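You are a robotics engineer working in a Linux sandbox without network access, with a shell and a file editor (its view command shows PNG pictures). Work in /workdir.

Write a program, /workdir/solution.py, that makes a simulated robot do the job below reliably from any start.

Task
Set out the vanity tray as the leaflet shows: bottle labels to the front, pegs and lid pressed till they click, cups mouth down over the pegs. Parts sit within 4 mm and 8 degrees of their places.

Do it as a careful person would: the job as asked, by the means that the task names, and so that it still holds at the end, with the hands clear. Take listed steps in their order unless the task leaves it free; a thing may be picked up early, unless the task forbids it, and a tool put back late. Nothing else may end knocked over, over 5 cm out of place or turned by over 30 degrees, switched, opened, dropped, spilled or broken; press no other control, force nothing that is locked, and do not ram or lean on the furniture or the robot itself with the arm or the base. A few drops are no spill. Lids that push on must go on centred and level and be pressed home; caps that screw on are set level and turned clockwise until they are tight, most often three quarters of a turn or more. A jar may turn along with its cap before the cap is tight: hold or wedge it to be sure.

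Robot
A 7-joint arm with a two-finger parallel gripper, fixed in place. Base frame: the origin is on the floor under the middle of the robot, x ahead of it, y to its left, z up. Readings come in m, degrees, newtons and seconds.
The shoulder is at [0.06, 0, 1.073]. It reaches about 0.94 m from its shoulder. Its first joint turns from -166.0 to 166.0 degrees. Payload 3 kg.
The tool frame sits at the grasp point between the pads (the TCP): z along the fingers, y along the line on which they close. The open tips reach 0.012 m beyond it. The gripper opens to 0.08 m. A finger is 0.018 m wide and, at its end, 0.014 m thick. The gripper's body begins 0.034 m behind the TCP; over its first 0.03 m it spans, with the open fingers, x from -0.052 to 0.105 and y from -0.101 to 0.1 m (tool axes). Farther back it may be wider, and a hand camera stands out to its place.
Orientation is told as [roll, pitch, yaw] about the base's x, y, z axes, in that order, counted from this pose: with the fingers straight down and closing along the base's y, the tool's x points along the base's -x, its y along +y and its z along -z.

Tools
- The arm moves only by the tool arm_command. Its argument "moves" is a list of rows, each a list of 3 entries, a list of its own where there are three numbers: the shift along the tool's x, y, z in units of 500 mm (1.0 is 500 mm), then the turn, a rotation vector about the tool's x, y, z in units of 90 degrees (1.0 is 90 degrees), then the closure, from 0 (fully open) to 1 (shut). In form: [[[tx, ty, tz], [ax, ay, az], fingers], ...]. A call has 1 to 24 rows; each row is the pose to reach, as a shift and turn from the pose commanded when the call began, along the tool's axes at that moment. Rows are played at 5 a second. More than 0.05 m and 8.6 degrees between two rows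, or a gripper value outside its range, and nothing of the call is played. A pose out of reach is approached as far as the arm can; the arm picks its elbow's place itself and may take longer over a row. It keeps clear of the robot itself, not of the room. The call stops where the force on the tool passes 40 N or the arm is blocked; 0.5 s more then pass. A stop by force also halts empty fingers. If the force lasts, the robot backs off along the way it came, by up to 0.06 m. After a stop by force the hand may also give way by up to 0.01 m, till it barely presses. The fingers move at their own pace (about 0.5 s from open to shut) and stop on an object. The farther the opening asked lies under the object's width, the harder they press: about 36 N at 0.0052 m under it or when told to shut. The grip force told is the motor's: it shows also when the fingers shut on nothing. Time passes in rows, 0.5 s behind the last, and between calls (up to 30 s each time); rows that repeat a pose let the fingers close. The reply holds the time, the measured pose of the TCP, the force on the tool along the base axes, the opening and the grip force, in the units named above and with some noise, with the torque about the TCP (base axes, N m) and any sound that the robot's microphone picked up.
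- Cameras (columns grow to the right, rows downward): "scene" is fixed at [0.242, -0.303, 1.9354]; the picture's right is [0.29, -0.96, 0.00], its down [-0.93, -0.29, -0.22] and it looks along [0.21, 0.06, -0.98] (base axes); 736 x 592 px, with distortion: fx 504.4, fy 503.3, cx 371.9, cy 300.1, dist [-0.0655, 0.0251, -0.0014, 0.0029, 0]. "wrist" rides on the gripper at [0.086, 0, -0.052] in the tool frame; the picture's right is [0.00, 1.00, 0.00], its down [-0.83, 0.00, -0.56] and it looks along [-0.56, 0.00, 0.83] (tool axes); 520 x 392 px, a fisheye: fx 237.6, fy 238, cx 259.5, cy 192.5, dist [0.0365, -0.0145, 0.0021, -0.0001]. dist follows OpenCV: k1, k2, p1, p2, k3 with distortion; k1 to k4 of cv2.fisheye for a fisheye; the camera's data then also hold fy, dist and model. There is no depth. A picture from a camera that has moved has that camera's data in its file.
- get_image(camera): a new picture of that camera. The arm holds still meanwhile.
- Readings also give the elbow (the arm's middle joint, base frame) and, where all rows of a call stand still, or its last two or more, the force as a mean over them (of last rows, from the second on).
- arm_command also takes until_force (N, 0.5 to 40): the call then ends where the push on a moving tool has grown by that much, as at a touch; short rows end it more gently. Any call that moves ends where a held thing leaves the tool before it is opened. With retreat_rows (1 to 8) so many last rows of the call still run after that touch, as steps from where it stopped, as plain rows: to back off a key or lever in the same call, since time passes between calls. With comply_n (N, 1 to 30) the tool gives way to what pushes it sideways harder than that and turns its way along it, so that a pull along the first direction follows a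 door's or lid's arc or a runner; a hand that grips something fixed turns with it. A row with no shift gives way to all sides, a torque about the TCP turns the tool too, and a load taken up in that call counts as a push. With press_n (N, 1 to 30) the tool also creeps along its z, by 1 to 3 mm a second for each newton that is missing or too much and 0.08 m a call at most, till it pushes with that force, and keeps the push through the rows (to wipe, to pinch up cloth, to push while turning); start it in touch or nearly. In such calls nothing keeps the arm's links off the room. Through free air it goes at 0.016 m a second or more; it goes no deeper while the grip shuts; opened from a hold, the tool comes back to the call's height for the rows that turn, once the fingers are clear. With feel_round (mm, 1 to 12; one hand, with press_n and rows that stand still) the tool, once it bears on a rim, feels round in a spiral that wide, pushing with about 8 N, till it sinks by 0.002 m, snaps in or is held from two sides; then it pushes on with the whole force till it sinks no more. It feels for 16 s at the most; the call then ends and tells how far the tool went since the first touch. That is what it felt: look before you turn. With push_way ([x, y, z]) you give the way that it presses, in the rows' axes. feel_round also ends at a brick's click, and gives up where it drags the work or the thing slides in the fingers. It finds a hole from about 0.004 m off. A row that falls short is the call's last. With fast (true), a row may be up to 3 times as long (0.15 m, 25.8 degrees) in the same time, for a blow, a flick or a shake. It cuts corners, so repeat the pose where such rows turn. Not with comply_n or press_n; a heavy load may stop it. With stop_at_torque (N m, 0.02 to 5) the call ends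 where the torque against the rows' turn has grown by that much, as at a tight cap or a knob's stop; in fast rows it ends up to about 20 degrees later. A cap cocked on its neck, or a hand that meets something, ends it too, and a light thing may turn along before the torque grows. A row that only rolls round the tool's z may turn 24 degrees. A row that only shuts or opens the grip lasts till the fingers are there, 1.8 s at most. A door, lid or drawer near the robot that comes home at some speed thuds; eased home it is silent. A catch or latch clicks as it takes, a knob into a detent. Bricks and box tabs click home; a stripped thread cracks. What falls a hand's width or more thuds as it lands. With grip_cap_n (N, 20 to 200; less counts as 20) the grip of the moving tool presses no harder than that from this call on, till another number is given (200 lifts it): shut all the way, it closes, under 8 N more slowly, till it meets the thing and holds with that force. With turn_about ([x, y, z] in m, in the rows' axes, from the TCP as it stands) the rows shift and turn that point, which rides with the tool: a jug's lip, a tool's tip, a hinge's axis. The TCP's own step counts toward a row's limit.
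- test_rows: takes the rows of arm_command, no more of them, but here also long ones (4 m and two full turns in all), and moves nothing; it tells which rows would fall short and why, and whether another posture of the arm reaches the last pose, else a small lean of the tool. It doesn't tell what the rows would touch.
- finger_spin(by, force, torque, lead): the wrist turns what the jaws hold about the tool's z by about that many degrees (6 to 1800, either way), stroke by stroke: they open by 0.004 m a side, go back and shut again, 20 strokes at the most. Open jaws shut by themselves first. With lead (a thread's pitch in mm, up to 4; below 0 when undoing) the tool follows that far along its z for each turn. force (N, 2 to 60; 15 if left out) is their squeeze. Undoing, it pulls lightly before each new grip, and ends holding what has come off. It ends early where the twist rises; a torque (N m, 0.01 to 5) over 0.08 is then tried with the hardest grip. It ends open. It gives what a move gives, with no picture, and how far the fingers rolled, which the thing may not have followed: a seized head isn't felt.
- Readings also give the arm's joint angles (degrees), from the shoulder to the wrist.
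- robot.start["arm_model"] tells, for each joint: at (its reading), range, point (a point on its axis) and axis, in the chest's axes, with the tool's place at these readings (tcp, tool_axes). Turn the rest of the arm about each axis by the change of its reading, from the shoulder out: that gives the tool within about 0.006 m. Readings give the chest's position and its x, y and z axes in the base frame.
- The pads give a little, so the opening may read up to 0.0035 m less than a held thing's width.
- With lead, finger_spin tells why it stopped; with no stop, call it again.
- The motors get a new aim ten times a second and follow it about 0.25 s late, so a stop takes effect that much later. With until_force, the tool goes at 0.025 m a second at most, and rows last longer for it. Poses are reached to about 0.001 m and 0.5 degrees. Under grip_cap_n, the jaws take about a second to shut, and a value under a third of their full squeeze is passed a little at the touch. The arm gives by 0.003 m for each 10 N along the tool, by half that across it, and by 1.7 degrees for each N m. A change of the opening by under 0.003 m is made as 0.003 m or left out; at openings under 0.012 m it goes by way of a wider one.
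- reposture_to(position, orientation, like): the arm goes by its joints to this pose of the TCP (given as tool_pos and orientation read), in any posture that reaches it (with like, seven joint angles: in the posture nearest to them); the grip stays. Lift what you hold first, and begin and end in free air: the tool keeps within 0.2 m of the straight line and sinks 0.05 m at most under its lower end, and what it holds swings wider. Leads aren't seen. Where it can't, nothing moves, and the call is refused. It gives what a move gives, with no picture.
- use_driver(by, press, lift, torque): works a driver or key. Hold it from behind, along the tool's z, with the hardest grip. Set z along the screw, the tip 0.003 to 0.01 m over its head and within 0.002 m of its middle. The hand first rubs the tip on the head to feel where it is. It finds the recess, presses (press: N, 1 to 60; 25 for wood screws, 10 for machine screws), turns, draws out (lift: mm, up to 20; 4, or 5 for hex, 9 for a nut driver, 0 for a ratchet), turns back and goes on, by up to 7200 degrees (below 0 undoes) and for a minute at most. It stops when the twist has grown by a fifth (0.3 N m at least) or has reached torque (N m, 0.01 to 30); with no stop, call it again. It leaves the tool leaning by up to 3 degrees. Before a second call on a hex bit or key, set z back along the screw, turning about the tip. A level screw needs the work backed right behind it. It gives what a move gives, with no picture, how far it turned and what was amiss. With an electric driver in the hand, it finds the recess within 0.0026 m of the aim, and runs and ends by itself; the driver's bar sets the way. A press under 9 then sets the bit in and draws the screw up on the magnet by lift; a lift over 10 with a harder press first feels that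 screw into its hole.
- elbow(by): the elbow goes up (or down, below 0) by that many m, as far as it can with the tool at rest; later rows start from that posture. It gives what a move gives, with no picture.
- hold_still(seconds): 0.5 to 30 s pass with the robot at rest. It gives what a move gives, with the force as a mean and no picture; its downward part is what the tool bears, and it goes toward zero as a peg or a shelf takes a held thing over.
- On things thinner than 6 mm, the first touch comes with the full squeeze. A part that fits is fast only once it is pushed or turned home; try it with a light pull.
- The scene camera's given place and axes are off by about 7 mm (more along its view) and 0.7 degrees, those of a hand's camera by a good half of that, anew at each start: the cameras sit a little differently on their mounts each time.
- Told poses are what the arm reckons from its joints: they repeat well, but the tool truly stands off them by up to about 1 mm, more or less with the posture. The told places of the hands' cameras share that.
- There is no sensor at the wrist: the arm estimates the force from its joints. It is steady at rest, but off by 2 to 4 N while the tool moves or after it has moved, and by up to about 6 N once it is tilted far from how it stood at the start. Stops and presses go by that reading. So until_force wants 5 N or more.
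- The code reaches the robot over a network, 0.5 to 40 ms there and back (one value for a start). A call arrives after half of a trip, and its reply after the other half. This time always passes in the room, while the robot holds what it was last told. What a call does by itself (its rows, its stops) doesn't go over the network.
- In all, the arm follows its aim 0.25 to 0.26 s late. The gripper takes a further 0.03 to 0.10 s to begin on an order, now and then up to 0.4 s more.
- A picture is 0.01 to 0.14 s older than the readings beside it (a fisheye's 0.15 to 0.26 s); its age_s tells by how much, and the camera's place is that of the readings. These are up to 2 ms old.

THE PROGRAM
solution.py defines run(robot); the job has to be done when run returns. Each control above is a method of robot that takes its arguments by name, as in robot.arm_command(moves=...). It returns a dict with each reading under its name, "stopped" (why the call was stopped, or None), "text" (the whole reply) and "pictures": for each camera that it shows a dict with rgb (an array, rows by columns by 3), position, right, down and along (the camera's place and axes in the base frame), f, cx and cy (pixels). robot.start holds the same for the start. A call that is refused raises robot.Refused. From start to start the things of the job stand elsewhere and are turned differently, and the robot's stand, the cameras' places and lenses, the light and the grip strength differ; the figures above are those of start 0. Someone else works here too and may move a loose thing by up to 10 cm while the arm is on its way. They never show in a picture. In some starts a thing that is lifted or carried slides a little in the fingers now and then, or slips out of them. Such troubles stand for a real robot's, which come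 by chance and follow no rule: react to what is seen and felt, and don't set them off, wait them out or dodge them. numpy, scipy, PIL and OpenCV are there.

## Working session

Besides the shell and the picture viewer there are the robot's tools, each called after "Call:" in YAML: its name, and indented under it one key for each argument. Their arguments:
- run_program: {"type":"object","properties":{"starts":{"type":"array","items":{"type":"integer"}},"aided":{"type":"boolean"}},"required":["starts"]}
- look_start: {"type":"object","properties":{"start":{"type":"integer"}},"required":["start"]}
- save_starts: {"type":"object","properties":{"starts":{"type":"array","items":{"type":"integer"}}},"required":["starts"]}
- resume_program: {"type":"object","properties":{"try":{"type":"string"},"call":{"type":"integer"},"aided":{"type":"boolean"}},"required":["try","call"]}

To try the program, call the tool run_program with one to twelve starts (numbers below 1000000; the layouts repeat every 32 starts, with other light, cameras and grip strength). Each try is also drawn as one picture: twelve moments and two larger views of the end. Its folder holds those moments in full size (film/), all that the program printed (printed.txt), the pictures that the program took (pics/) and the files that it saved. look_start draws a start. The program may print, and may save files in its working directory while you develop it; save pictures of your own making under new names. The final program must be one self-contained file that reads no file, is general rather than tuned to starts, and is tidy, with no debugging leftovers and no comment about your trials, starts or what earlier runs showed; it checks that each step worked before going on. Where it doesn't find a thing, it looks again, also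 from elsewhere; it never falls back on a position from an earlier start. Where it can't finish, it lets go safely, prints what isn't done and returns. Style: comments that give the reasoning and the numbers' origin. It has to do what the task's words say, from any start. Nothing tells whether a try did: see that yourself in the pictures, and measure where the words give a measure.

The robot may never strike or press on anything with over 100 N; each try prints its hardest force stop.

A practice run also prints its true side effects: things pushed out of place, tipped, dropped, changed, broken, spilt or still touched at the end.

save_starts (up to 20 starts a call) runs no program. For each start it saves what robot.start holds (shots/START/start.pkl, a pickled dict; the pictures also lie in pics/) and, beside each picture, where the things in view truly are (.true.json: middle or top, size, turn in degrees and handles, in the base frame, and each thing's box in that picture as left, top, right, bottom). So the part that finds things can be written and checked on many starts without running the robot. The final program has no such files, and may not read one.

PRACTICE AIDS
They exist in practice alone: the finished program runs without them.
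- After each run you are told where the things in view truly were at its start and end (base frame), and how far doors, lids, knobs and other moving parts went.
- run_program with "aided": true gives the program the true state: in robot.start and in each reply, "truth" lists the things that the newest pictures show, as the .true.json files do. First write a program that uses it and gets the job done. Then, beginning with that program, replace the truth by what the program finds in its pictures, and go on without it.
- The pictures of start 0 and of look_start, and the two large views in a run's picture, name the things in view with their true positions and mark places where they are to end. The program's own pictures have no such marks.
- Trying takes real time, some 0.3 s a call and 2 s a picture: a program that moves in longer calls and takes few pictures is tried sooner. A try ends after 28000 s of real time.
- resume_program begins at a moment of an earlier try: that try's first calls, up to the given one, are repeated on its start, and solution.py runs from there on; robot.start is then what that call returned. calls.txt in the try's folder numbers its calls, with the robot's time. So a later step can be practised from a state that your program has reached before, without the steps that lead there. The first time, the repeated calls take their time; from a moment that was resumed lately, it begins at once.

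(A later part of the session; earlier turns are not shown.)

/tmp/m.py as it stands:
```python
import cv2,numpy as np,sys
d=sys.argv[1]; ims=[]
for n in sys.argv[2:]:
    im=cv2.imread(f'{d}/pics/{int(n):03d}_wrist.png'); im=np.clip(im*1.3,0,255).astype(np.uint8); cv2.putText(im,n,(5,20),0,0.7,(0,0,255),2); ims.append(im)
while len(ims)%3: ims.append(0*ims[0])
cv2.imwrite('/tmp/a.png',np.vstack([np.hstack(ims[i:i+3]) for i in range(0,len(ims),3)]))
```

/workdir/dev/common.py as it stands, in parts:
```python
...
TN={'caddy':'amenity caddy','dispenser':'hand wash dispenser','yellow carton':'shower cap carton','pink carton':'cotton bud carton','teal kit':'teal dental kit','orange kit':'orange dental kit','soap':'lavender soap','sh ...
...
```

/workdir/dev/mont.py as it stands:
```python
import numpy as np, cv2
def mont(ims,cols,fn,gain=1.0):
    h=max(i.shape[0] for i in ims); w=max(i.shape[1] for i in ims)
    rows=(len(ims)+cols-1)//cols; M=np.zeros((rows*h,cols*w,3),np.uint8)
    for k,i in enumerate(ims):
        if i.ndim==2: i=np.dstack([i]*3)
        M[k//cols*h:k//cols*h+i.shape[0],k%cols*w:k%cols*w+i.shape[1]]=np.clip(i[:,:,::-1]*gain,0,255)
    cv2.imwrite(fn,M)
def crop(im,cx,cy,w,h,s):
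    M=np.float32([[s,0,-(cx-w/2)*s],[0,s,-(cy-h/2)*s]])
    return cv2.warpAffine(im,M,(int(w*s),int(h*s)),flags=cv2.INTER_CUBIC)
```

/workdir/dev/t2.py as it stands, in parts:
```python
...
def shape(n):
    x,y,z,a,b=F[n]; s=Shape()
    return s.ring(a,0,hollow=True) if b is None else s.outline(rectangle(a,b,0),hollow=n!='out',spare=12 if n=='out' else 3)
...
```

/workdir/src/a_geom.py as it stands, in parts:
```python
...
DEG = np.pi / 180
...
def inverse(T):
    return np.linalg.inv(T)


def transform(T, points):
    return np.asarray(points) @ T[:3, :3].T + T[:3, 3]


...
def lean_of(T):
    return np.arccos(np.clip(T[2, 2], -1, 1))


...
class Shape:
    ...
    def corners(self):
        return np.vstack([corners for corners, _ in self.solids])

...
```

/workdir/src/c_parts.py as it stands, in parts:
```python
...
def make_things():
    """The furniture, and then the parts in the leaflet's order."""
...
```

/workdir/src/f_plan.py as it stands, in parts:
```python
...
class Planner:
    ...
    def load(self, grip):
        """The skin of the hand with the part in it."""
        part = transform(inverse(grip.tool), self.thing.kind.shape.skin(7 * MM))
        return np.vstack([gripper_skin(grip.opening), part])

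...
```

```bash
cd /workdir; python3 dev/story.py 039_start1{32,33,34,35,36,37,40,41,45,46,48,49} 2>&1 | cut -c1-420; grep -n -A30 "^dish" runs/039_start136/notes.txt | cut -c1-200 | head -70
```

```text
== 039_start132
right cup seat c0 @101 <right cup 0.54 l3> <right cup 0.57 l0> (t0/0 e1); seat c0 @120 v
soap ASIDE c4 @358 v; seat c2 @378 v
The tray is set out.
== 039_start133
soap ASIDE c4 @340 v; seat c2 @359 v
sign seat c0 @463 v; seat c3 @498 v
The tray is set out.
== 039_start134
 found leaflet 0.28
pink carton seat c0 @225 !!the pink carton slipped out of the fingers <pink cart 0.64 l89> <pink cart 0.69 l90> (t90/90 e2); ASIDE c5 @249 v; ASIDE c2 @269 v; seat c1 @291 v
dish seat c2 @406 !!the dish slipped out of the fingers 416 <dish 0.81 l0> (t0/0 e1); seat c4 @426 v
conditioner ASIDE c6 @487 v; seat c2 @508; seat c2 @512 v
shower gel seat c2 @532 <shower ge 0.76 l0> (t0/0 e1); seat c2 @543 v
The tray is set out.
== 039_start135
pink carton ASIDE c8 @177 v
teal kit ASIDE c8 @201 v
comb ASIDE c27 @223 v
orange kit ASIDE c24 @244 v
pink carton seat c1 @308 v v v v
soap ASIDE c4 @461 <soap 0.78 l0> (t0/0 e3); ASIDE c3 @471 v; seat c2 @492 v
The tray is set out.
== 039_start136
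caddy ASIDE c7 @167 v; seat c0 @186 v
pink carton seat c1 @231 v v
dish seat c1 @350 v v
soap seat c8 @390 v; seat c9 @417 v
sign seat c0 @537 v; seat c3 @572 v
The tray is set out.
== 039_start137
pink carton ASIDE c11 @212 v; seat c0 @235 v
dish seat c1 @355 v v v v v v
soap seat c8 @451 !!held as it is now, it leaves the hand no r v; seat c7 @482 v
shower gel seat c2 @545 <shower ge 0.67 l0> (t0/0 e0); seat c2 @555 !!the shower gel slipped out of the fingers  <shower ge 0.68 l90> <shower ge 0.63 l90> (t90/90 e1); ASIDE c6 @577 v; ASIDE c4 @598 !!the shower gel slipped out of the fingers  <shower ge 0.82 l90> <shower ge 0.83 l90> (t90/90 e1); ASIDE c6 @619 !!the shower gel slipped out of the fingers  <shower ge 0.63 l90> <shower ge 0.64 l90> (t90/90 e1); ASIDE c
sign seat c0 @710 v v v v
The tray is set out.
== 039_start140
 found leaflet 0.3
caddy seat c0 @179 <caddy 0.67 l0> (t0/0 e1); seat c1 @188 v
body lotion ASIDE c0 @371 v
shampoo seat c2 @413 <shampoo 0.79 l0> (t0/0 e0); seat c2 @424 v
sign seat c0 @512 v; seat c3 @548 v; seat c3 @582 v
The tray is set out.
== 039_start141
pink carton seat c0 @205 v v v v
body lotion seat c2 @440 !!the body lotion slipped out of the fingers thud, <body loti 0.03 l0> <body loti 0.03 l0> (t90/0 e-) !!lost body lotion
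sign seat c0 @485 v (t90/0 e-) !!lost body lotion (t90/0 e-) !!lost body lotion
Not done: body lotion.
== 039_start145
 found leaflet 0.25
pink carton seat c1 @214 v v v v
comb seat c3 @273 v v v v v v v v
dish ASIDE c5 @372 v; seat c1 @392 !!the dish slipped out of the fingers 402 <dish 0.70 l0> (t0/0 e2); seat c1 @409 v v
soap seat c9 @437 !!the soap slipped out of the fingers 447 <soap 0.81 l0> (t0/0 e2); seat c8 @458 v; seat c7 @484 v
shampoo ASIDE c7 @506 v; seat c0 @526 v
shower gel seat c4 @567 !!the shower gel slipped out of the fingers  <shower ge 0.78 l0> (t0/0 e1); seat c3 @585 v
The tray is set out.
== 039_start146
yellow carton seat c0 @191 v v v v v v v v
The tray is set out.
== 039_start148
orange kit ASIDE c4 @182 v
caddy seat c5 @203 <caddy 0.38 l0> <caddy 0.32 l0> (t0/0 e0); seat c0 @240 v
yellow carton ASIDE c7 @260 v; seat c0 @286 v
The tray is set out.
== 039_start149
right cup seat c0 @101 <right cup 0.66 l0> (t0/0 e2); seat c0 @111 v
jar seat c0 @136 !!the jar slipped out of the fingers 145 <jar 0.52 l90> <jar 0.45 l90>; ASIDE c10 @179 v; ASIDE c5 @202 !!the jar slipped out of the fingers 212 <jar 0.48 l90> <jar 0.45 l90>; ASIDE c5 @249 v; seat c0 @270 v
caddy ASIDE c4 @318 v; seat c0 @343 v
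pink carton seat c7 @392 !!there is no way to get there 400 v; ASIDE c1 @413 v; seat c0 @436 v
dispenser seat c0 @528 !!the dispenser slipped out of the fingers 5 <dispenser 0.53 l0> (t0/0 e3)
The tray is set out.
155:dish seat cost 1.2 w 9 [-168.    8.] call 350
156-  latest 0.43
157-  hover 0.71 [-0.7  0.2  0.3] -0.2
158-  closed w9.4 f41.1 s0.41 r0.56 [ 1.1  0.3 -1. ]
159-  gauge 0.14 [-0.1 -0.7  0.1] slid 0.67 [-1.1 -0.8 -0.9] 366
160-  refit 0.14 turned 0.89 [ 2.1 -0.9  1.1] 10
161-  host tray [ 0.2  0.1 -0. ]
162-  lowered [0. 0.] [ 0.1 -0.3  4.3] of 10.0 [0.4, 0.1, 0.0] 369
163-  gauge 0.84 [-0.1 -0.2  0.1] slid 0.84 [-0.1 -0.2  0. ] 374
164-  felt 4.2 377
165-  refit 0.25 turned 0.53 [10.  -0.5 17.5] 7
166-  host tray [0.5 0.7 0.8]
167-  lowered [0. 0.] [  0.3  -0.1 -12.9] of 10.0 [0.9, 2.1, -0.5] 381
168-  after 0.52 rival 0.72 [-0.5 -0.6 -0. ] 0.3
169-  after 0.67 rival 0.82 [ 0.1  0.  -0.6] 0.0
170-  after 0.67 rival 0.76 [ 0.1  0.  -0.6] 0.0
171-soap seat cost 7.9 w 54 [142.  16.] call 390
172-  latest 0.42
173-  hover 0.47 [-0.   1.2  0.8] 2.0
174-  closed w53.0 f40.6 s0.32 r0.61 [-3.2  0.  -0.3]
175-  gauge 0.37 [ 0.1 -0.4  0.2] slid 0.44 [ 2.8  0.1 -1.4] 406
176-  refit 0.37 turned 0.43 [ 2.1  0.2 -1. ] 0
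177-  host tray [-1.2 -0.4  0.2]
178-  host dish [ 0.5 -0.5  0.3]
179-  lowered [0. 0.] [0.3 0.2 6.4] of 8.0 [0.2, 0.4, 0.3] 409
180-  after 0.28 rival 0.62 [ 0.7 -0.3  0.1] 0.0
181-  after 0.28 rival 0.52 [-1.4 -0.9  0.3] 4.0
182-  after 0.35 rival 0.60 [-1.9 -1.3  0.2] 4.5
183-soap seat cost 8.7 w 54 [40. 26.] call 417
184-  latest 0.30
185-  hover 0.45 [-0.   0.5  0.1] 1.2
```

```bash
cd /workdir && grep -n -A30 "^body lotion" runs/039_start141/notes.txt | cut -c1-200 | head -50; cat dev/m.py dev/m2.py
```

```text
199:body lotion seat cost 2.5 w 20 [91. -0.] call 440
200-  latest 0.67
201-  hover 0.68 [-0.3  0.7  0.3] 0.0
202-  closed w19.8 f26.1 s0.71 r0.76 [-0.1  0.3 -0.2]
203-   STOPPED stopped in row 4: the held thing left the tool; the commanded pose is  call 449
204-TROUBLE the body lotion slipped out of the fingers 449
205-   HEARD thud, thud call 451
206-   relocate body lotion there 0.00
207-   search body lotion 0.00 1 0.00
208-   search body lotion 0.03 1 -0.03
209-   search body lotion 0.06 4 -0.06
210-   search body lotion 0.09 16 -0.09
211-   search free -0.10
212-   relocate body lotion 0.03 [-0.4 97.6 10.2] 0
213-   relocate body lotion there 0.00
214-   search body lotion 0.00 1 0.00
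215-   search body lotion 0.03 1 0.00
216-   search body lotion 0.06 4 0.00
217-   search body lotion 0.09 16 0.00
218-   search free 0.00
219-   relocate body lotion 0.03 [-0.7 96.7 10.2] 0
220-   search body lotion 0.00 1 0.00
221-   search body lotion 0.03 1 0.00
222-   search body lotion 0.06 4 0.00
223-   afar 0.00
224-   TRUTH body lotion [0.709, -0.118, 0.014] tilt 90 yaw -74.0 [-0.005, 0.033] err None lean 0
225-TROUBLE lost body lotion
226-sign seat cost 0.0 w 3 [45.  0.] call 485
227-  latest 0.69
228-  holder 0.76 [ 0.2  0.1 -0.2]
229-  hover 0.79 [ 0.4 -0.   0. ] -0.0
import cv2,numpy as np,sys,glob,os,pickle
d=sys.argv[1]; ims=[]
L=pickle.load(open(d+'/log.pkl','rb'))
fs=sorted(glob.glob(d+'/pics/*_wrist.png'),key=lambda f:int(os.path.basename(f).split('_')[0]))
metas=[m for m in L['pics'] if m['camera']=='wrist']; fs=fs[len(fs)-len(metas):]
by={m['call']:f for m,f in zip(metas,fs)}
for n in sys.argv[2:]:
    k=min(by,key=lambda c:abs(c-int(n)))
    im=cv2.imread(by[k]); im=np.clip(im*1.3,0,255).astype(np.uint8); cv2.putText(im,str(k),(5,20),0,0.7,(0,0,255),2); ims.append(im)
while len(ims)%3: ims.append(0*ims[0])
cv2.imwrite('/tmp/a.png',np.vstack([np.hstack(ims[i:i+3]) for i in range(0,len(ims),3)]))
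# RUN NAME calls...: zoomed overlays of a thing, with the pose known next
import sys; args=sys.argv[1:]; sys.argv=sys.argv[:1]
exec(open('/workdir/dev/common.py').read())
L,views=load_run('runs/'+args[0]); th=make_things()[args[1]]; ims=[]
for n in args[2:]:
    n,_,m=n.partition(':')
    v=min(views,key=lambda v:abs(v.meta['call']-int(n))); w=min(views,key=lambda v:abs(v.meta['call']-int(m or n)))
    T=w.meta['poses'][args[1]]; c=v.project(th.kind.middle(T)[None])[0][0]
    s=v.focal[0]*th.kind.length*1.3/np.linalg.norm(v.eye-T[:3,3])*2
    im=overlay(v,[(th.kind.shape,T)],s=400/s,box=(c[0],c[1],s,s)); cv2.putText(im,str(v.meta['call']),(5,20),0,0.7,(255,0,0),2); ims.append(im)
mont(ims,4,'/tmp/a.png')
```

```bash
cd /workdir && python3 dev/m.py runs/039_start136 358 360 364 366 372 374 384 387 390; sed -n 183,215p runs/039_start136/notes.txt | cut -c1-160; python3 - <<'E'
import pickle,numpy as np
L=pickle.load(open('runs/039_start136/log.pkl','rb'))
for i,(n,kw,o) in enumerate(L['calls']):
    if 355<=i+1<=392 and n!='get_image': print(i+1,n,len(kw.get('moves',[])),o.get('tool_pos'),o.get('orientation'),o.get('ft_force'),o.get('width'),(o.get('stopped') or '')[:40])
for p in L['pics']:
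    if 350<=p['call']<=440:
        for t in p['truth'] or []:
            if 'dish' in t['name']: print(p['call'],{k:v for k,v in t.items() if k in('centre','tilt','yaw','foot_top_z')})
L=pickle.load(open('runs/039_start141/log.pkl','rb'))
for i,(n,kw,o) in enumerate(L['calls']):
    if 440<=i+1<=452 and n!='get_image': print(i+1,n,len(kw.get('moves',[])),o.get('tool_pos'),o.get('orientation'),o.get('ft_force'),o.get('width'),(o.get('stopped') or '')[:40], o.get('clock'))
print(L['tray'])
E
```

```text
soap seat cost 8.7 w 54 [40. 26.] call 417
  latest 0.30
  hover 0.45 [-0.   0.5  0.1] 1.2
  closed w53.0 f40.5 s0.27 r0.23 [-0.3 -0.1 -0. ]
  gauge 0.26 [-0.  -0.   0.1] slid 0.34 [ 0.4 -0.1  0.9] 436
  refit 0.26 turned 0.35 [-3.5 -0.3  1.3] 12
  host tray [0.3 0.5 0.1]
  host dish [ 0.7 -0.6 -0.5]
  lowered [0. 0.] [0.1 0.1 6.9] of 8.0 [-0.3, 1.0, 1.3] 440
  after 0.27 rival 0.44 [-1.7 -1.7 -0.3] 0.5
  after 0.51 rival 0.53 [-1.2 -0.2 -0.9] 1.5
  after 0.48 rival 0.52 [-1.5 -1.  -0.5] 1.2
shampoo seat cost 0.6 w 20 [-159.    8.] call 449
  latest 0.42
  hover 0.52 [-1.2  0.1  0.2] 0.0
  closed w19.9 f41.0 s0.76 r0.76 [-0.1 -0.  -0.4]
  gauge 0.89 [ 0.3 -0.  -0.1] slid 0.89 [ 0.5 -0.  -0.4] 463
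  label 0.0
  host tray [-0.4 -0.5 -0.1]
  lowered [0. 0.] [ 0.5 -0.  -0.1] of 10.0 [-0.4, 1.5, 1.6] 466
  after 0.63 rival 0.00 [ 0.2  0.2 -0.2] 0.0
  label after 0.0
conditioner seat cost 5.6 w 20 [-35.  -0.] call 469
  latest 0.74
  hover 0.73 [ 0.2 -0.2  0. ] 0.0
conditioner seat cost 3.9 w 20 [-93.  16.] call 473
  latest 0.80
  hover 0.73 [-0.9 -2.  -0. ] 0.0
  closed w19.9 f41.6 s0.79 r0.81 [-0.4 -0.4 -0.2]
  gauge 0.90 [ 1.8  0.1 -0.2] slid 0.96 [ 2.2  0.  -1.1] 491
  label 2
  host tray [ 0.  -0.2 -0.3]
  lowered [0. 0.] [ 0.5  0.2 -0.4] of 10.0 [0.2, 1.1, 2.2] 494
356 arm_command 2 [0.2583, 0.3393, 0.7938] [-0.1, -7.9, -168.0] [0.5, 1.1, 1.8] 0.0207 
357 arm_command 7 [0.2579, 0.3399, 0.7702] [0.0, -8.0, -168.0] [0.0, 0.6, 1.0] 0.0207 
358 arm_command 2 [0.2579, 0.3399, 0.7702] [0.0, -7.9, -167.9] [-0.3, 0.9, 1.2] 0.0094 
360 arm_command 24 [0.4088, 0.3075, 0.9915] [-0.6, -8.0, 45.4] [0.3, 1.2, -1.4] 0.0094 
361 arm_command 2 [0.409, 0.3072, 0.9916] [0.0, -8.0, 44.9] [-0.1, 1.0, -0.6] 0.0094 
362 arm_command 5 [0.4079, 0.3071, 0.8296] [0.0, -8.0, 44.9] [1.0, -0.1, -1.3] 0.0094 
363 arm_command 2 [0.4094, 0.3071, 0.8291] [-0.4, -7.7, 45.4] [0.6, 0.8, -1.1] 0.0094 
365 arm_command 2 [0.4086, 0.3061, 0.8082] [-0.5, -8.3, 45.5] [0.8, 1.3, -1.3] 0.0094 
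367 arm_command 3 [0.4068, 0.305, 0.8084] [0.1, -18.1, 45.2] [1.3, 0.7, 0.0] 0.0094 
368 arm_command 16 [0.4064, 0.305, 0.7841] [0.1, -18.0, 45.2] [0.2, -0.6, 0.7] 0.0094 stopped in row 11: the force on the tool
369 arm_command 8 [0.4063, 0.3051, 0.7841] [0.1, -18.0, 45.2] [0.4, 0.1, 0.0] 0.0094 stopped in row 4: the force on the tool 
370 arm_command 2 [0.4064, 0.3051, 0.7958] [0.1, -18.0, 45.2] [-0.2, 0.5, -1.7] 0.0094 
371 arm_command 3 [0.4062, 0.306, 0.8303] [0.0, -18.2, 44.7] [-0.1, 0.5, -2.3] 0.0094 
373 arm_command 3 [0.4058, 0.3054, 0.8101] [0.3, -18.5, 45.1] [0.2, 0.5, -0.6] 0.0094 
375 arm_command 2 [0.4113, 0.3002, 0.8097] [0.3, -18.5, 45.1] [-0.6, 0.4, -1.5] 0.0094 
376 arm_command 24 [0.4114, 0.3004, 0.7943] [0.3, -18.5, 45.1] [-0.6, 2.0, 1.5] 0.0094 stopped in row 15: the force on the tool
377 arm_command 15 [0.4115, 0.3006, 0.794] [0.2, -17.7, 45.1] [0.7, 2.6, 1.8] 0.0094 stopped in row 3: the force on the tool 
378 arm_command 2 [0.4113, 0.3005, 0.8018] [0.2, -17.7, 45.1] [-0.5, 1.7, -1.4] 0.0094 
379 arm_command 3 [0.4045, 0.3041, 0.8202] [0.4, -25.2, 45.0] [0.7, 1.3, -1.0] 0.0094 
380 arm_command 15 [0.4045, 0.3046, 0.8012] [0.4, -25.2, 45.0] [-0.2, 1.9, -0.4] 0.0094 
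381 arm_command 10 [0.4048, 0.304, 0.7914] [0.4, -25.2, 45.0] [0.9, 2.1, -0.5] 0.0094 
382 arm_command 2 [0.4048, 0.3041, 0.7914] [0.4, -25.2, 45.0] [1.0, 1.8, 0.7] 0.0211 
383 arm_command 3 [0.404, 0.3037, 0.8107] [0.4, -25.2, 45.0] [-0.1, 1.2, 0.5] 0.0211 
385 arm_command 23 [0.3822, 0.3332, 1.0] [-0.1, 22.1, 136.0] [0.6, 1.1, 1.6] 0.0211 
386 reposture_to 0 [0.3824, 0.3329, 0.9999] [-0.2, 22.1, 135.9] [-0.3, 0.5, 0.7] 0.0211 
388 arm_command 24 [0.3828, 0.3325, 0.9999] [-0.4, 22.0, -29.4] [0.5, 1.2, 0.3] 0.0211 
389 arm_command 5 [0.3824, 0.3329, 0.9999] [-0.1, 22.3, -44.0] [0.0, 0.8, -0.7] 0.0211 
391 arm_command 24 [0.3083, 0.1794, 0.9798] [0.0, -11.4, 120.1] [2.3, 1.4, 0.4] 0.0655 
392 arm_command 5 [0.2953, 0.1606, 0.979] [0.0, -16.0, 141.9] [0.2, 0.9, 0.5] 0.0655 
350 {'centre': [0.266, 0.304, 0.751], 'yaw': -78.0, 'tilt': 0, 'foot_top_z': [0.74, 0.762]}
353 {'centre': [0.266, 0.304, 0.751], 'yaw': -78.0, 'tilt': 0, 'foot_top_z': [0.74, 0.762]}
355 {'centre': [0.266, 0.304, 0.751], 'yaw': -78.0, 'tilt': 0, 'foot_top_z': [0.74, 0.762]}
359 {'centre': [0.266, 0.305, 0.751], 'yaw': -78.0, 'tilt': 0, 'foot_top_z': [0.74, 0.762]}
364 {'centre': [0.384, 0.332, 0.81], 'yaw': 135.0, 'tilt': 0, 'foot_top_z': [0.798, 0.821]}
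366 {'centre': [0.383, 0.331, 0.789], 'yaw': 135.0, 'tilt': 1, 'foot_top_z': [0.778, 0.801]}
372 {'centre': [0.383, 0.334, 0.812], 'yaw': 135.0, 'tilt': 10, 'foot_top_z': [0.796, 0.827]}
374 {'centre': [0.382, 0.333, 0.792], 'yaw': 135.0, 'tilt': 10, 'foot_top_z': [0.776, 0.808]}
384 {'centre': [0.384, 0.334, 0.766], 'yaw': 135.0, 'tilt': 11, 'foot_top_z': [0.75, 0.782]}
387 {'centre': [0.384, 0.334, 0.766], 'yaw': 135.0, 'tilt': 11, 'foot_top_z': [0.75, 0.782]}
390 {'centre': [0.384, 0.334, 0.766], 'yaw': 135.0, 'tilt': 11, 'foot_top_z': [0.75, 0.782]}
394 {'centre': [0.384, 0.334, 0.766], 'yaw': 135.0, 'tilt': 11, 'foot_top_z': [0.75, 0.782]}
396 {'centre': [0.384, 0.334, 0.766], 'yaw': 135.0, 'tilt': 11, 'foot_top_z': [0.75, 0.782]}
400 {'centre': [0.384, 0.334, 0.766], 'yaw': 135.0, 'tilt': 11, 'foot_top_z': [0.75, 0.782]}
404 {'centre': [0.384, 0.334, 0.766], 'yaw': 135.0, 'tilt': 11, 'foot_top_z': [0.75, 0.782]}
406 {'centre': [0.384, 0.334, 0.766], 'yaw': 135.0, 'tilt': 11, 'foot_top_z': [0.75, 0.782]}
412 {'centre': [0.384, 0.334, 0.766], 'yaw': 135.0, 'tilt': 11, 'foot_top_z': [0.75, 0.782]}
414 {'centre': [0.384, 0.334, 0.766], 'yaw': 135.0, 'tilt': 11, 'foot_top_z': [0.75, 0.782]}
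417 {'centre': [0.384, 0.334, 0.766], 'yaw': 135.0, 'tilt': 11, 'foot_top_z': [0.75, 0.782]}
420 {'centre': [0.384, 0.334, 0.766], 'yaw': 135.0, 'tilt': 11, 'foot_top_z': [0.75, 0.782]}
422 {'centre': [0.384, 0.334, 0.766], 'yaw': 135.0, 'tilt': 11, 'foot_top_z': [0.75, 0.782]}
427 {'centre': [0.383, 0.334, 0.766], 'yaw': 135.0, 'tilt': 11, 'foot_top_z': [0.75, 0.782]}
434 {'centre': [0.383, 0.334, 0.766], 'yaw': 135.0, 'tilt': 11, 'foot_top_z': [0.75, 0.782]}
436 {'centre': [0.383, 0.334, 0.766], 'yaw': 135.0, 'tilt': 11, 'foot_top_z': [0.75, 0.782]}
441 arm_command 13 [0.4958, 0.0892, 0.979] [0.0, -0.2, 90.8] [0.4, -0.2, -0.1] 0.0282  692.7
443 arm_command 8 [0.4961, 0.0893, 0.8536] [0.1, 0.3, 91.3] [0.1, -2.1, 0.2] 0.0282  694.9
445 arm_command 2 [0.4953, 0.0902, 0.8534] [0.1, -0.2, 90.8] [0.1, -3.0, 0.4] 0.0282  696.0
446 arm_command 10 [0.496, 0.0898, 0.8191] [0.1, -0.2, 90.8] [-0.1, -0.2, 0.8] 0.0282  698.5
447 arm_command 2 [0.496, 0.0897, 0.8192] [0.0, -0.2, 90.8] [0.0, -0.1, 0.7] 0.0198  699.6
449 arm_command 11 [0.4993, 0.1171, 0.8637] [-0.1, -0.1, 80.2] [0.0, -1.7, -1.5] 0.0 stopped in row 4: the held thing left th 701.2
450 arm_command 2 [0.4993, 0.117, 0.8635] [-0.2, -0.2, 80.3] [0.6, -1.6, -0.7] 0.0079  702.3
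451 arm_command 6 [0.4994, 0.1168, 0.9598] [-0.2, -0.2, 80.3] [0.4, -1.9, -0.3] 0.0079  704.1
452 arm_command 15 [0.4992, 0.1176, 1.0291] [0.0, 22.2, 14.8] [-0.5, -0.4, -1.6] 0.0079  707.7
[[ 0.7055672   0.70864301  0.          0.49841978]
 [-0.70864301  0.7055672   0.          0.28565988]
 [ 0.          0.          1.          0.73965264]
 [ 0.          0.          0.          1.        ]]
```

View /tmp/a.png

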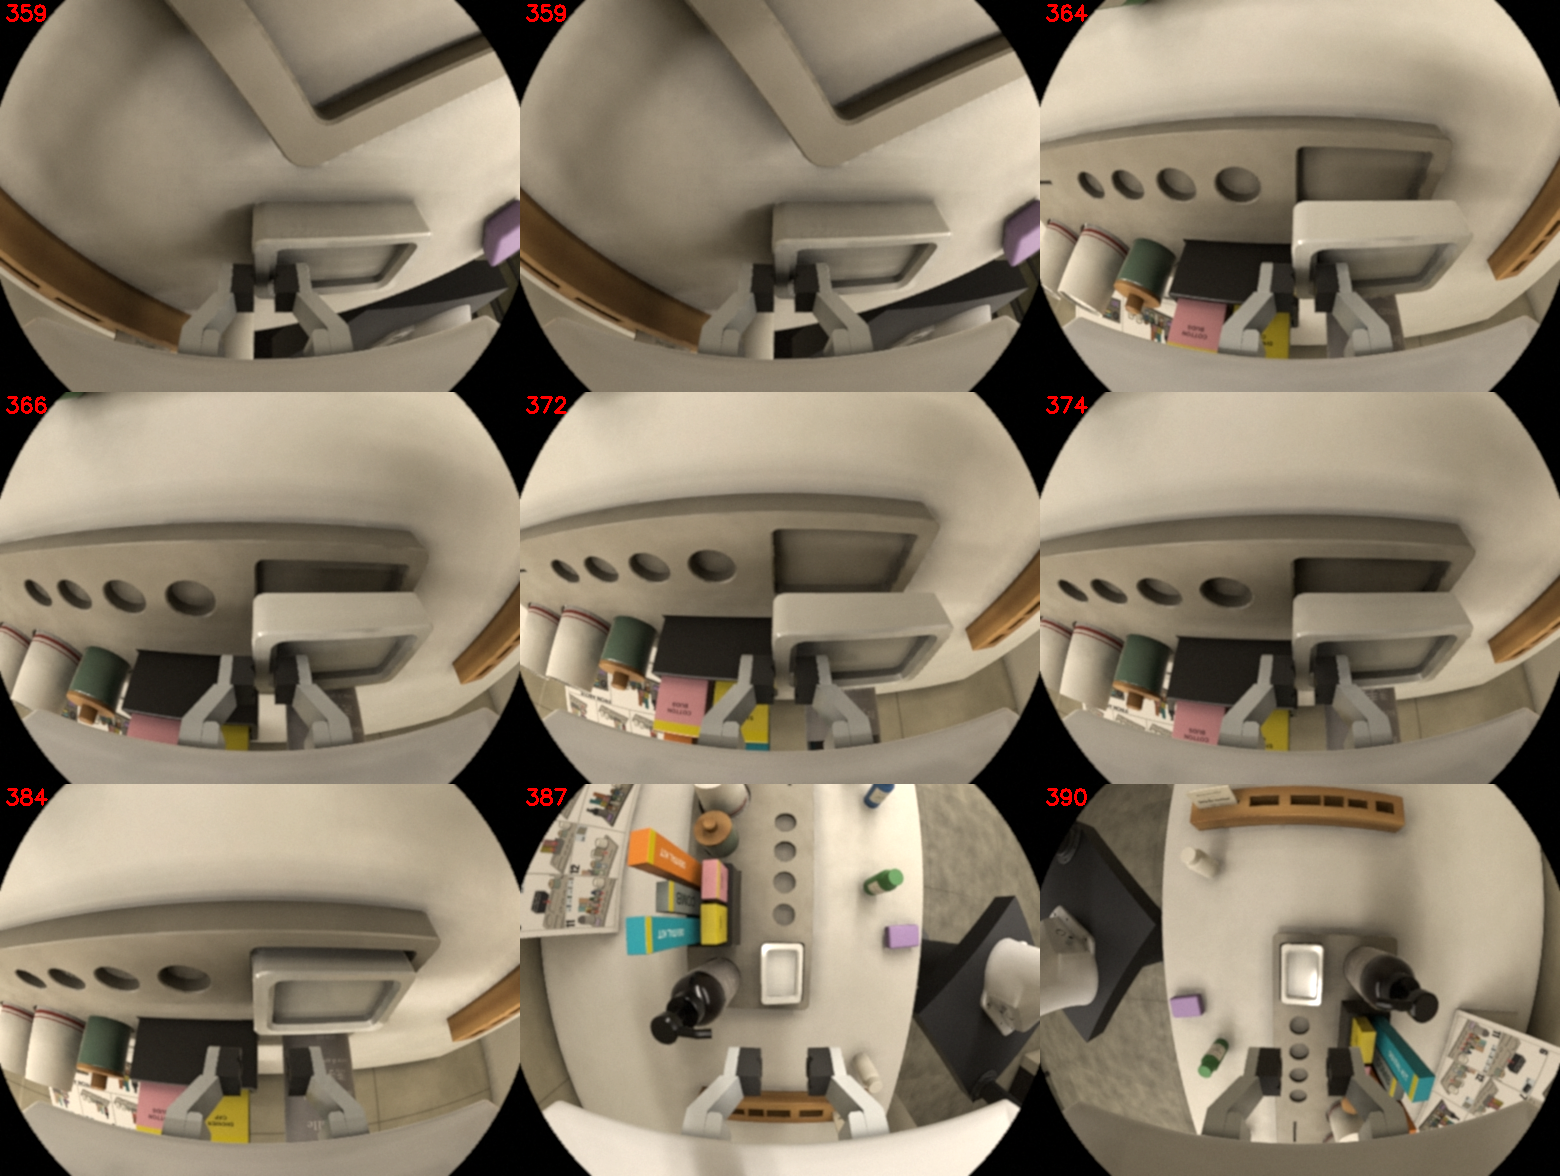

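```bash
cd /workdir && cat dev/common.py; cat dev/slides.py | head -40; cat dev/stats.py | head -30
```

```text
import sys,glob,pickle,json,os,time
sys.path.insert(0,'/workdir/dev')
for f in sorted(glob.glob('/workdir/src/[a-y]_*.py')):
    exec(compile(open(f).read(),f,'exec'),globals())
from mont import *
_n=lambda:0
_nudged=nudged
def nudged(T,step,frame=None): return _nudged(T,np.asarray(step))
np.set_printoptions(precision=4,suppress=True,linewidth=170)
def overlay(view,items,s=4,box=None,gain=1.3,size=None,others=()):
    pts=[view.visible_edges(sh,T,others)[1] for sh,T in items]
    allp=np.vstack(pts)
    if box is None:
        if len(allp)==0: return np.zeros((10,10,3),np.uint8)
        lo,hi=allp.min(0)-8,allp.max(0)+8; c=(lo+hi)/2; w,h=hi-lo
        if size: s=size/max(w,h); w=h=max(w,h)
    else: c=np.array(box[:2]); w,h=box[2:]
    im=crop(np.clip(view.rgb*gain,0,255).astype(np.uint8),c[0],c[1],w,h,s)
    cols=[(255,0,0),(0,255,0),(0,80,255),(255,0,255),(255,255,0),(0,255,255)]
    for k,p in enumerate(pts):
        for u in (p-(c-[w/2,h/2]))*s: cv2.circle(im,(int(u[0]*16),int(u[1]*16)),16 if s>1.6 else 8,cols[k%6],-1,cv2.LINE_AA,4)
    return im
def ortho(view,T,xr,yr,z,s):
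    X,Y=np.meshgrid(np.arange(xr[0],xr[1],1/s),np.arange(yr[1],yr[0],-1/s))
    px,ok=view.project(transform(T,np.stack([X,Y,0*X+z],-1)*MM))
    return view.sample(px,view.rgb,cv2.INTER_CUBIC)*ok[...,None]
def fit_shape(builder,par,T,views,reaches=(5,4,3,2,2),fixed=(),psig=(4,4,0,0,0,5),others=()):
    keys=[k for k in par if k not in fixed]; par=dict(par)
    sig=np.concatenate([np.array(psig)*np.array([MM]*3+[DEG]*3),np.full(len(keys),3.0)])+1e-9
    for reach in reaches:
        sh=builder(**par); M=[]
        for v in views:
            eye=transform(inverse(T),v.eye); P,tn,ho=sh.edges(eye); k=~sh.hides(eye,P,-0.4*MM); k[k]=v.clear(transform(T,P[k]),others)
            _,px,nr,ho=v.visible_edges(sh,T,others); o,s=v.steps(px,nr,ho,reach); M.append((v,eye,k,nr,(px*nr).sum(1)+o,s))
        def res(z):
            d=z*sig; s2=builder(**{**par,**{k:par[k]+d[6+i] for i,k in enumerate(keys)}}); T2=nudged(T,d[:6],pose(T[:3,3]))
            return np.concatenate([(v.project(transform(T2,s2.edges(eye)[0][k]))[0]*nr).sum(1)-f for v,eye,k,nr,f,s in M])
        z=np.zeros(len(sig)); r=res(z); J=[]
        for e in np.eye(len(z)):
            try: J.append((res(2e-3*e)-r)/2e-3)
            except Exception: J.append((res(-2e-3*e)-r)/-2e-3)
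        J=np.stack(J,1); w0=np.concatenate([m[5] for m in M])
        for k in np.geomspace(reach*.6,0.5,6):
            w=w0/(1+((r+J@z)/k)**2)**2; H=J.T@(J*w[:,None])+np.eye(len(z)); z=-np.linalg.solve(H,J.T@(w*r))
        d=z*sig; T=nudged(T,d[:6],pose(T[:3,3]))
        for i,k in enumerate(keys): par[k]+=d[6+i]
    sd=np.sqrt(np.diag(np.linalg.inv(H)))*sig
    print('  pos',T[:3,3],round(yaw_of(T)/DEG,1),' '.join(f'{k}={par[k]:.1f}({sd[6+i]:.1f})' for i,k in enumerate(keys)),'support %.2f'%((w0*(abs(r+J@z)<.8)).mean()))
    return par,T
def load_run(d,first=0,last=None):
    L=pickle.load(open(d+'/log.pkl','rb')); views=[]
    fs=sorted(glob.glob(d+'/pics/*_wrist.png'),key=lambda f:int(os.path.basename(f).split('_')[0]))
    metas=[m for m in L['pics'] if m['camera']=='wrist']; fs=fs[len(fs)-len(metas):]
    for f,m in list(zip(fs,metas))[first:last]:
        p=json.load(open(f[:-4]+'.json')); p['rgb']=cv2.imread(f)[:,:,::-1].copy()
        if 'tool' in m: v=View(p,m['tool'],L['mount'],m['width'])
        else:
            told=pose(p['position'],Rotation.from_matrix(np.transpose([p['right'],p['down'],p['along']])).as_matrix())
            v=View(p,told@inverse(L['mount']),L['mount']@L['mount_error'],m['width'])
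        v.meta=m; v.file=f; views.append(v)
    return L,views
def truth_of(L):
    out=[]
    for tr in [L['start'].get('truth')]+[m['truth'] for m in L['pics']]:
        if not tr: continue
        if isinstance(tr,dict):
            lists=[tr['things']] if 'things' in tr else [x['things'] if isinstance(x,dict) else x for x in tr.values()]
        else: lists=[tr]
        for l in lists:
            for t in l:
                if 'centre' in t and not any(o['name']==t['name'] and np.linalg.norm(np.subtract(o['centre'],t['centre']))<0.005 for o in out): out.append(t)
    return out
SURVEYS={int(d.split('start')[1]):d for d in sorted(glob.glob('/workdir/runs/00[78]_start*'))}
TN={'caddy':'amenity caddy','dispenser':'hand wash dispenser','yellow carton':'shower cap carton','pink carton':'cotton bud carton','teal kit':'teal dental kit','orange kit':'orange dental kit','soap':'lavender soap','shampoo':'shampoo miniature','shower gel':'shower gel miniature','body lotion':'body lotion miniature','left cup':'rinse cup','right cup':'rinse cup','dish':'china soap dish','conditioner':'conditioner miniature','jar':'cotton pad jar','comb':'comb carton','sign':'welcome sign','left peg':'cup peg','right peg':'cup peg','lid':'wooden jar lid'}
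def truth_err(th,tr):
    c=transform(th.pose,(th.kind.shape.corners().min(0)+th.kind.shape.corners().max(0))/2)
    ts=[t for t in tr if t['name']==TN.get(th.name)]
    if not ts: return None
    t=min(ts,key=lambda t:np.linalg.norm(c-t['centre']))
    per=360 if th.kind is BOTTLE else th.kind.period
    return (c-t['centre'])*1000, (wrap(yaw_of(th.pose)/DEG-t['yaw'],per) if per else 0)
def judge(view,sh,T,size=380,others=(),gain=1.3):
    P,px,nr,ho=view.visible_edges(sh,T,others); o,s=view.steps(px,nr,ho,2)
    if not len(px): return np.zeros((size,size,3),np.uint8)
    lo,hi=px.min(0)-8,px.max(0)+8; c=(lo+hi)/2; w=max(hi-lo); k=size/w
    g=view.rgb*gain if gain else 255*(view.rgb/255)**0.55
    im=crop(np.clip(g,0,255).astype(np.uint8),c[0],c[1],w,w,k)
    im=cv2.resize(im,(size,size))
    for u,oo,ss in zip((px-(c-w/2))*k,o,s): cv2.circle(im,(int(u[0]*16),int(u[1]*16)),20,(0,255,0) if ss>0.5 and abs(oo)<0.8 else (255,255,0) if ss>0.5 else (255,0,0),-1,cv2.LINE_AA,4)
    return im
def fit_groups(builder,par,groups,reaches=(4,3,2,2),fixed=()):
    """groups: [ [(view, T_world)], psig, others(list per view) ]; each group's poses move together in the part's own frame"""
    keys=[k for k in par if k not in fixed]; par=dict(par); G=len(groups)
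    sig=np.concatenate([np.array(g[1])*np.array([MM]*3+[DEG]*3) for g in groups]+[np.full(len(keys),2.0)])+1e-9
    D=[np.eye(4) for g in groups]
    for reach in reaches:
        sh=builder(**par); M=[]
        for gi,g in enumerate(groups):
            for v,T0,others in g[0]:
                T=T0@D[gi]; eye=transform(inverse(T),v.eye); P,tn,ho=sh.edges(eye); k=~sh.hides(eye,P,-0.4*MM); k[k]=v.clear(transform(T,P[k]),others)
                _,px,nr,ho=v.visible_edges(sh,T,others); o,s=v.steps(px,nr,ho,reach); M.append((gi,T,v,eye,k,nr,(px*nr).sum(1)+o,s))
        def res(z):
            d=z*sig; s2=builder(**{**par,**{k:par[k]+d[6*G+i] for i,k in enumerate(keys)}})
            return np.concatenate([(v.project(transform(T@pose(d[6*gi:6*gi+3],rotation(d[6*gi+3:6*gi+6])),s2.edges(eye)[0][k]))[0]*nr).sum(1)-f for gi,T,v,eye,k,nr,f,s in M])
        z=np.zeros(len(sig)); r=res(z); J=[]
        for e in np.eye(len(z)):
            try: J.append((res(2e-3*e)-r)/2e-3)
            except Exception: J.append((res(-2e-3*e)-r)/-2e-3)
        J=np.stack(J,1); w0=np.concatenate([m[-1] for m in M])
        for k in np.geomspace(reach*.6,0.5,6):
            w=w0/(1+((r+J@z)/k)**2)**2; H=J.T@(J*w[:,None])+np.eye(len(z)); z=-np.linalg.solve(H,J.T@(w*r))
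        d=z*sig
        for gi in range(G): D[gi]=D[gi]@pose(d[6*gi:6*gi+3],rotation(d[6*gi+3:6*gi+6]))
        for i,k in enumerate(keys): par[k]+=d[6*G+i]
    sd=np.sqrt(np.diag(np.linalg.inv(H)))*sig
    print('  ',' '.join(f'{k}={par[k]:.1f}({sd[6*G+i]:.1f})' for i,k in enumerate(keys)),'support %.2f'%((w0*(abs(r+J@z)<.8)).mean()), [ (x[:3,3]*1000).round(1).tolist() for x in D])
    return par,D
def groups_of(V,n,W):
    """hover view; closed+gauge views (same pose in the hand); later views of it seated"""
    idx=[i for i,v in enumerate(V) if v.meta['holding']==n]
    oth=lambda v:[(W[k].kind.shape,p) for k,p in v.meta['poses'].items() if k!=n and p is not None]
    hv=V[idx[0]-1]; held=V[idx[0]+1].meta['held']; yaw=3 if W[n].kind.period else 0
    G=[([(hv,V[idx[0]].meta['poses'][n],oth(hv))],(2,2,.2,0,0,yaw)),([(V[i],V[i].tool@held,oth(V[i])) for i in idx[:2]],(2,2,.3,.2,.2,yaw))]
    T=V[min(idx[-1]+2,len(V)-1)].meta['poses'][n]
    later=[v for v in V[idx[-1]+1:] if np.linalg.norm(v.eye-T[:3,3])<0.24 and len(v.visible_edges(W[n].kind.shape,T,oth(v))[0])>30]
    later=later[:1]+later[1::max(1,len(later)//6)]
    return G+[([(v,T,oth(v)) for v in later],(2,2,.5,0.2,0.2,yaw))]
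# per carry: how the true centre moved in the tool frame since the picture after closing (mm), true tilt, and my belief's error
exec(open('/workdir/dev/common.py').read())
np.set_printoptions(precision=0,suppress=True)
W=make_things(); lim=float(os.environ.get('LIM',2))
for d in sys.argv[1:]:
    L=pickle.load(open(d+'/log.pkl','rb')); P=L['pics']; first=None
    for i,m in enumerate(P):
        n=m['holding']
        if not n: first=None; continue
        c=W[n].kind.shape.corners(); mid=(c.min(0)+c.max(0))/2
        ts=[t for t in m['truth'] or [] if t['name']==TN[n]]
        if not ts: continue
        bel=transform(m['tool']@m['held'],mid); t=min(ts,key=lambda t:np.linalg.norm(bel-t['centre']))
        loc=transform(inverse(m['tool']),np.array(t['centre']))
        yw=t['yaw']-yaw_of(m['tool']@pose(axes=FINGERS_DOWN))/DEG
        if first is None: first=loc; y0=yw; last=loc; continue
        if np.linalg.norm(loc-last)*1000>lim or t['tilt']>2: print(d[5:],n,m['call'],'moved',(loc-first)*1000,'tilt',t['tilt'],'dyaw %.0f'%wrap(yw-y0,360),'hand tilt %.0f'%(tool_angles(m['tool'])[1]/DEG))
        last=loc
# ratings by part over runs
import sys,re,collections
D=collections.defaultdict(lambda:collections.defaultdict(list))
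for d in sys.argv[1:]:
    cur=None
    for l in open(d+'/notes.txt'):
        m=re.match(r'(\w[\w ]*?) (seat|ASIDE) cost',l)
        if m: cur=m[1]+('' if m[2]=='seat' else '*'); first=True; continue
        m=re.match(r'  (hover|alike|host|after|gauge) ([\d.]+)',l)
        if m and cur: D[cur][m[1]].append(float(m[2]))
        m=re.match(r'  lowered .*\[ *\S+ +\S+ +(\S+) *\] of ([\d.]+)',l)
        if m and cur and float(m[2]): D[cur]['tries'].append(first); first=False
for k,v in D.items():
    if k.endswith('*'): continue
    print(k.ljust(14),' '.join('%s %d-%d'%(a,100*min(b),100*max(b)) if a!='tries' else 'tries %d/%d'%(len(b),sum(b)) for a,b in v.items()))
```

```bash
cd /workdir && cat > /tmp/s1.py <<'E'
exec(open('/workdir/dev/common.py').read())
np.set_printoptions(precision=0,suppress=True)
W=make_things()
n_all=0
for d in sorted(glob.glob('runs/03[0-9]_*')):
    if not os.path.exists(d+'/log.pkl'): continue
    L=pickle.load(open(d+'/log.pkl','rb')); P=L['pics']; seq=[]
    for i,m in enumerate(P+[dict(holding=None)]):
        if m['holding']: seq.append(m); continue
        if len(seq)>=3:
            n=seq[0]['holding']; c=W[n].kind.shape.corners(); mid=(c.min(0)+c.max(0))/2; out=[]
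            for k in seq:
                ts=[t for t in k['truth'] or [] if t['name']==TN[n] and 'centre' in t]
                if not ts: out.append(None); continue
                bel=transform(k['tool']@k['held'],mid); t=min(ts,key=lambda t:np.linalg.norm(bel-t['centre']))
                out.append((k['call'],t['tilt'],transform(inverse(k['tool']),np.array(t['centre']))*1000,round(lean_of(k['tool']@k['held'])/DEG)))
            if all(out) and out[0][1]<45:
                n_all+=1
                if any(o[1]>2 for o in out): print(d[5:],n,' | '.join('%d t%d/%d %s'%(o[0],o[1],o[3],o[2]-out[0][2]) for o in out[:1]+out[2::2]))
        seq=[]
print(n_all)
E
python3 /tmp/s1.py; grep -h "refit" runs/03*/notes.txt | awk '{s=$2; t=$4; if (t>s+0.1) print}' | wc -l;  grep -h "refit" runs/03*/notes.txt | wc -l
```

```text
030_start20 dish 378 t0/0 [0. 0. 0.] | 384 t3/0 [0. 0. 2.]
032_start6 sign 635 t13/2 [0. 0. 0.] | 643 t13/0 [-0. -0.  0.]
032_start8 sign 977 t10/10 [0. 0. 0.] | 984 t1/0 [-0.  1.  0.]
033_start12 teal kit 612 t3/2 [0. 0. 0.] | 618 t1/0 [ 0.  1. -1.]
033_start13 sign 1335 t36/3 [0. 0. 0.] | 1341 t37/0 [-1.  1.  0.]
034_start66 dish 349 t0/0 [0. 0. 0.] | 356 t4/0 [1. 1. 2.]
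034_start73 sign 641 t3/3 [0. 0. 0.] | 646 t0/0 [-0. -0. -0.] | 658 t0/0 [-1. -0.  0.]
034_start78 dish 259 t0/0 [0. 0. 0.] | 265 t1/0 [-0.  1.  1.] | 273 t6/0 [-1.  1.  3.] | 282 t11/0 [-1.  0. -0.] | 296 t8/0 [-1.  1. -0.] | 309 t5/0 [-1.  0. -0.] | 317 t3/0 [-1.  0. -0.] | 334 t12/0 [-1.  1. -1.]
034_start78 sign 509 t3/3 [0. 0. 0.] | 517 t0/0 [0. 0. 0.]
034_start80 dish 373 t0/0 [0. 0. 0.] | 380 t5/0 [1. 1. 3.]
035_start80 soap 525 t0/9 [0. 0. 0.] | 531 t9/0 [ 1. -0.  1.] | 537 t0/9 [ 0. -0.  1.]
035_start80 soap 574 t28/27 [0. 0. 0.] | 579 t1/0 [ 0. -0. -0.]
035_start96 sign 705 t9/8 [0. 0. 0.] | 710 t0/0 [-0.  0.  1.]
035_start97 sign 735 t3/2 [0. 0. 0.] | 741 t0/0 [-1. -0. -0.]
039_start133 sign 506 t11/11 [0. 0. 0.] | 511 t1/0 [ 1.  1. -0.]
039_start136 dish 359 t0/0 [0. 0. 0.] | 366 t1/0 [-0.  0. -0.] | 374 t10/0 [-0.  0. -1.]
039_start136 soap 427 t11/8 [0. 0. 0.] | 436 t10/0 [-1. -0. -1.]
039_start136 sign 580 t11/12 [0. 0. 0.] | 585 t1/0 [ 1. -0. -0.]
039_start137 dish 363 t0/0 [0. 0. 0.] | 369 t1/0 [-0. -0.  0.] | 381 t9/0 [-1. -1. -0.] | 396 t11/0 [1. 0. 1.] | 409 t8/0 [-0. -0.  1.] | 423 t9/0 [ 0. -0.  0.] | 438 t10/0 [-0. -1. -1.]
039_start137 soap 460 t0/0 [0. 0. 0.] | 467 t0/0 [0. 0. 0.] | 473 t12/0 [ 0.  0. -1.]
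039_start140 sign 556 t11/11 [0. 0. 0.] | 561 t1/0 [ 1.  0. -1.]
039_start140 sign 590 t9/9 [0. 0. 0.] | 595 t0/0 [0. 0. 0.]
039_start145 dish 380 t0/0 [0. 0. 0.] | 387 t4/0 [-2. -1.  3.]
661
39
130
```

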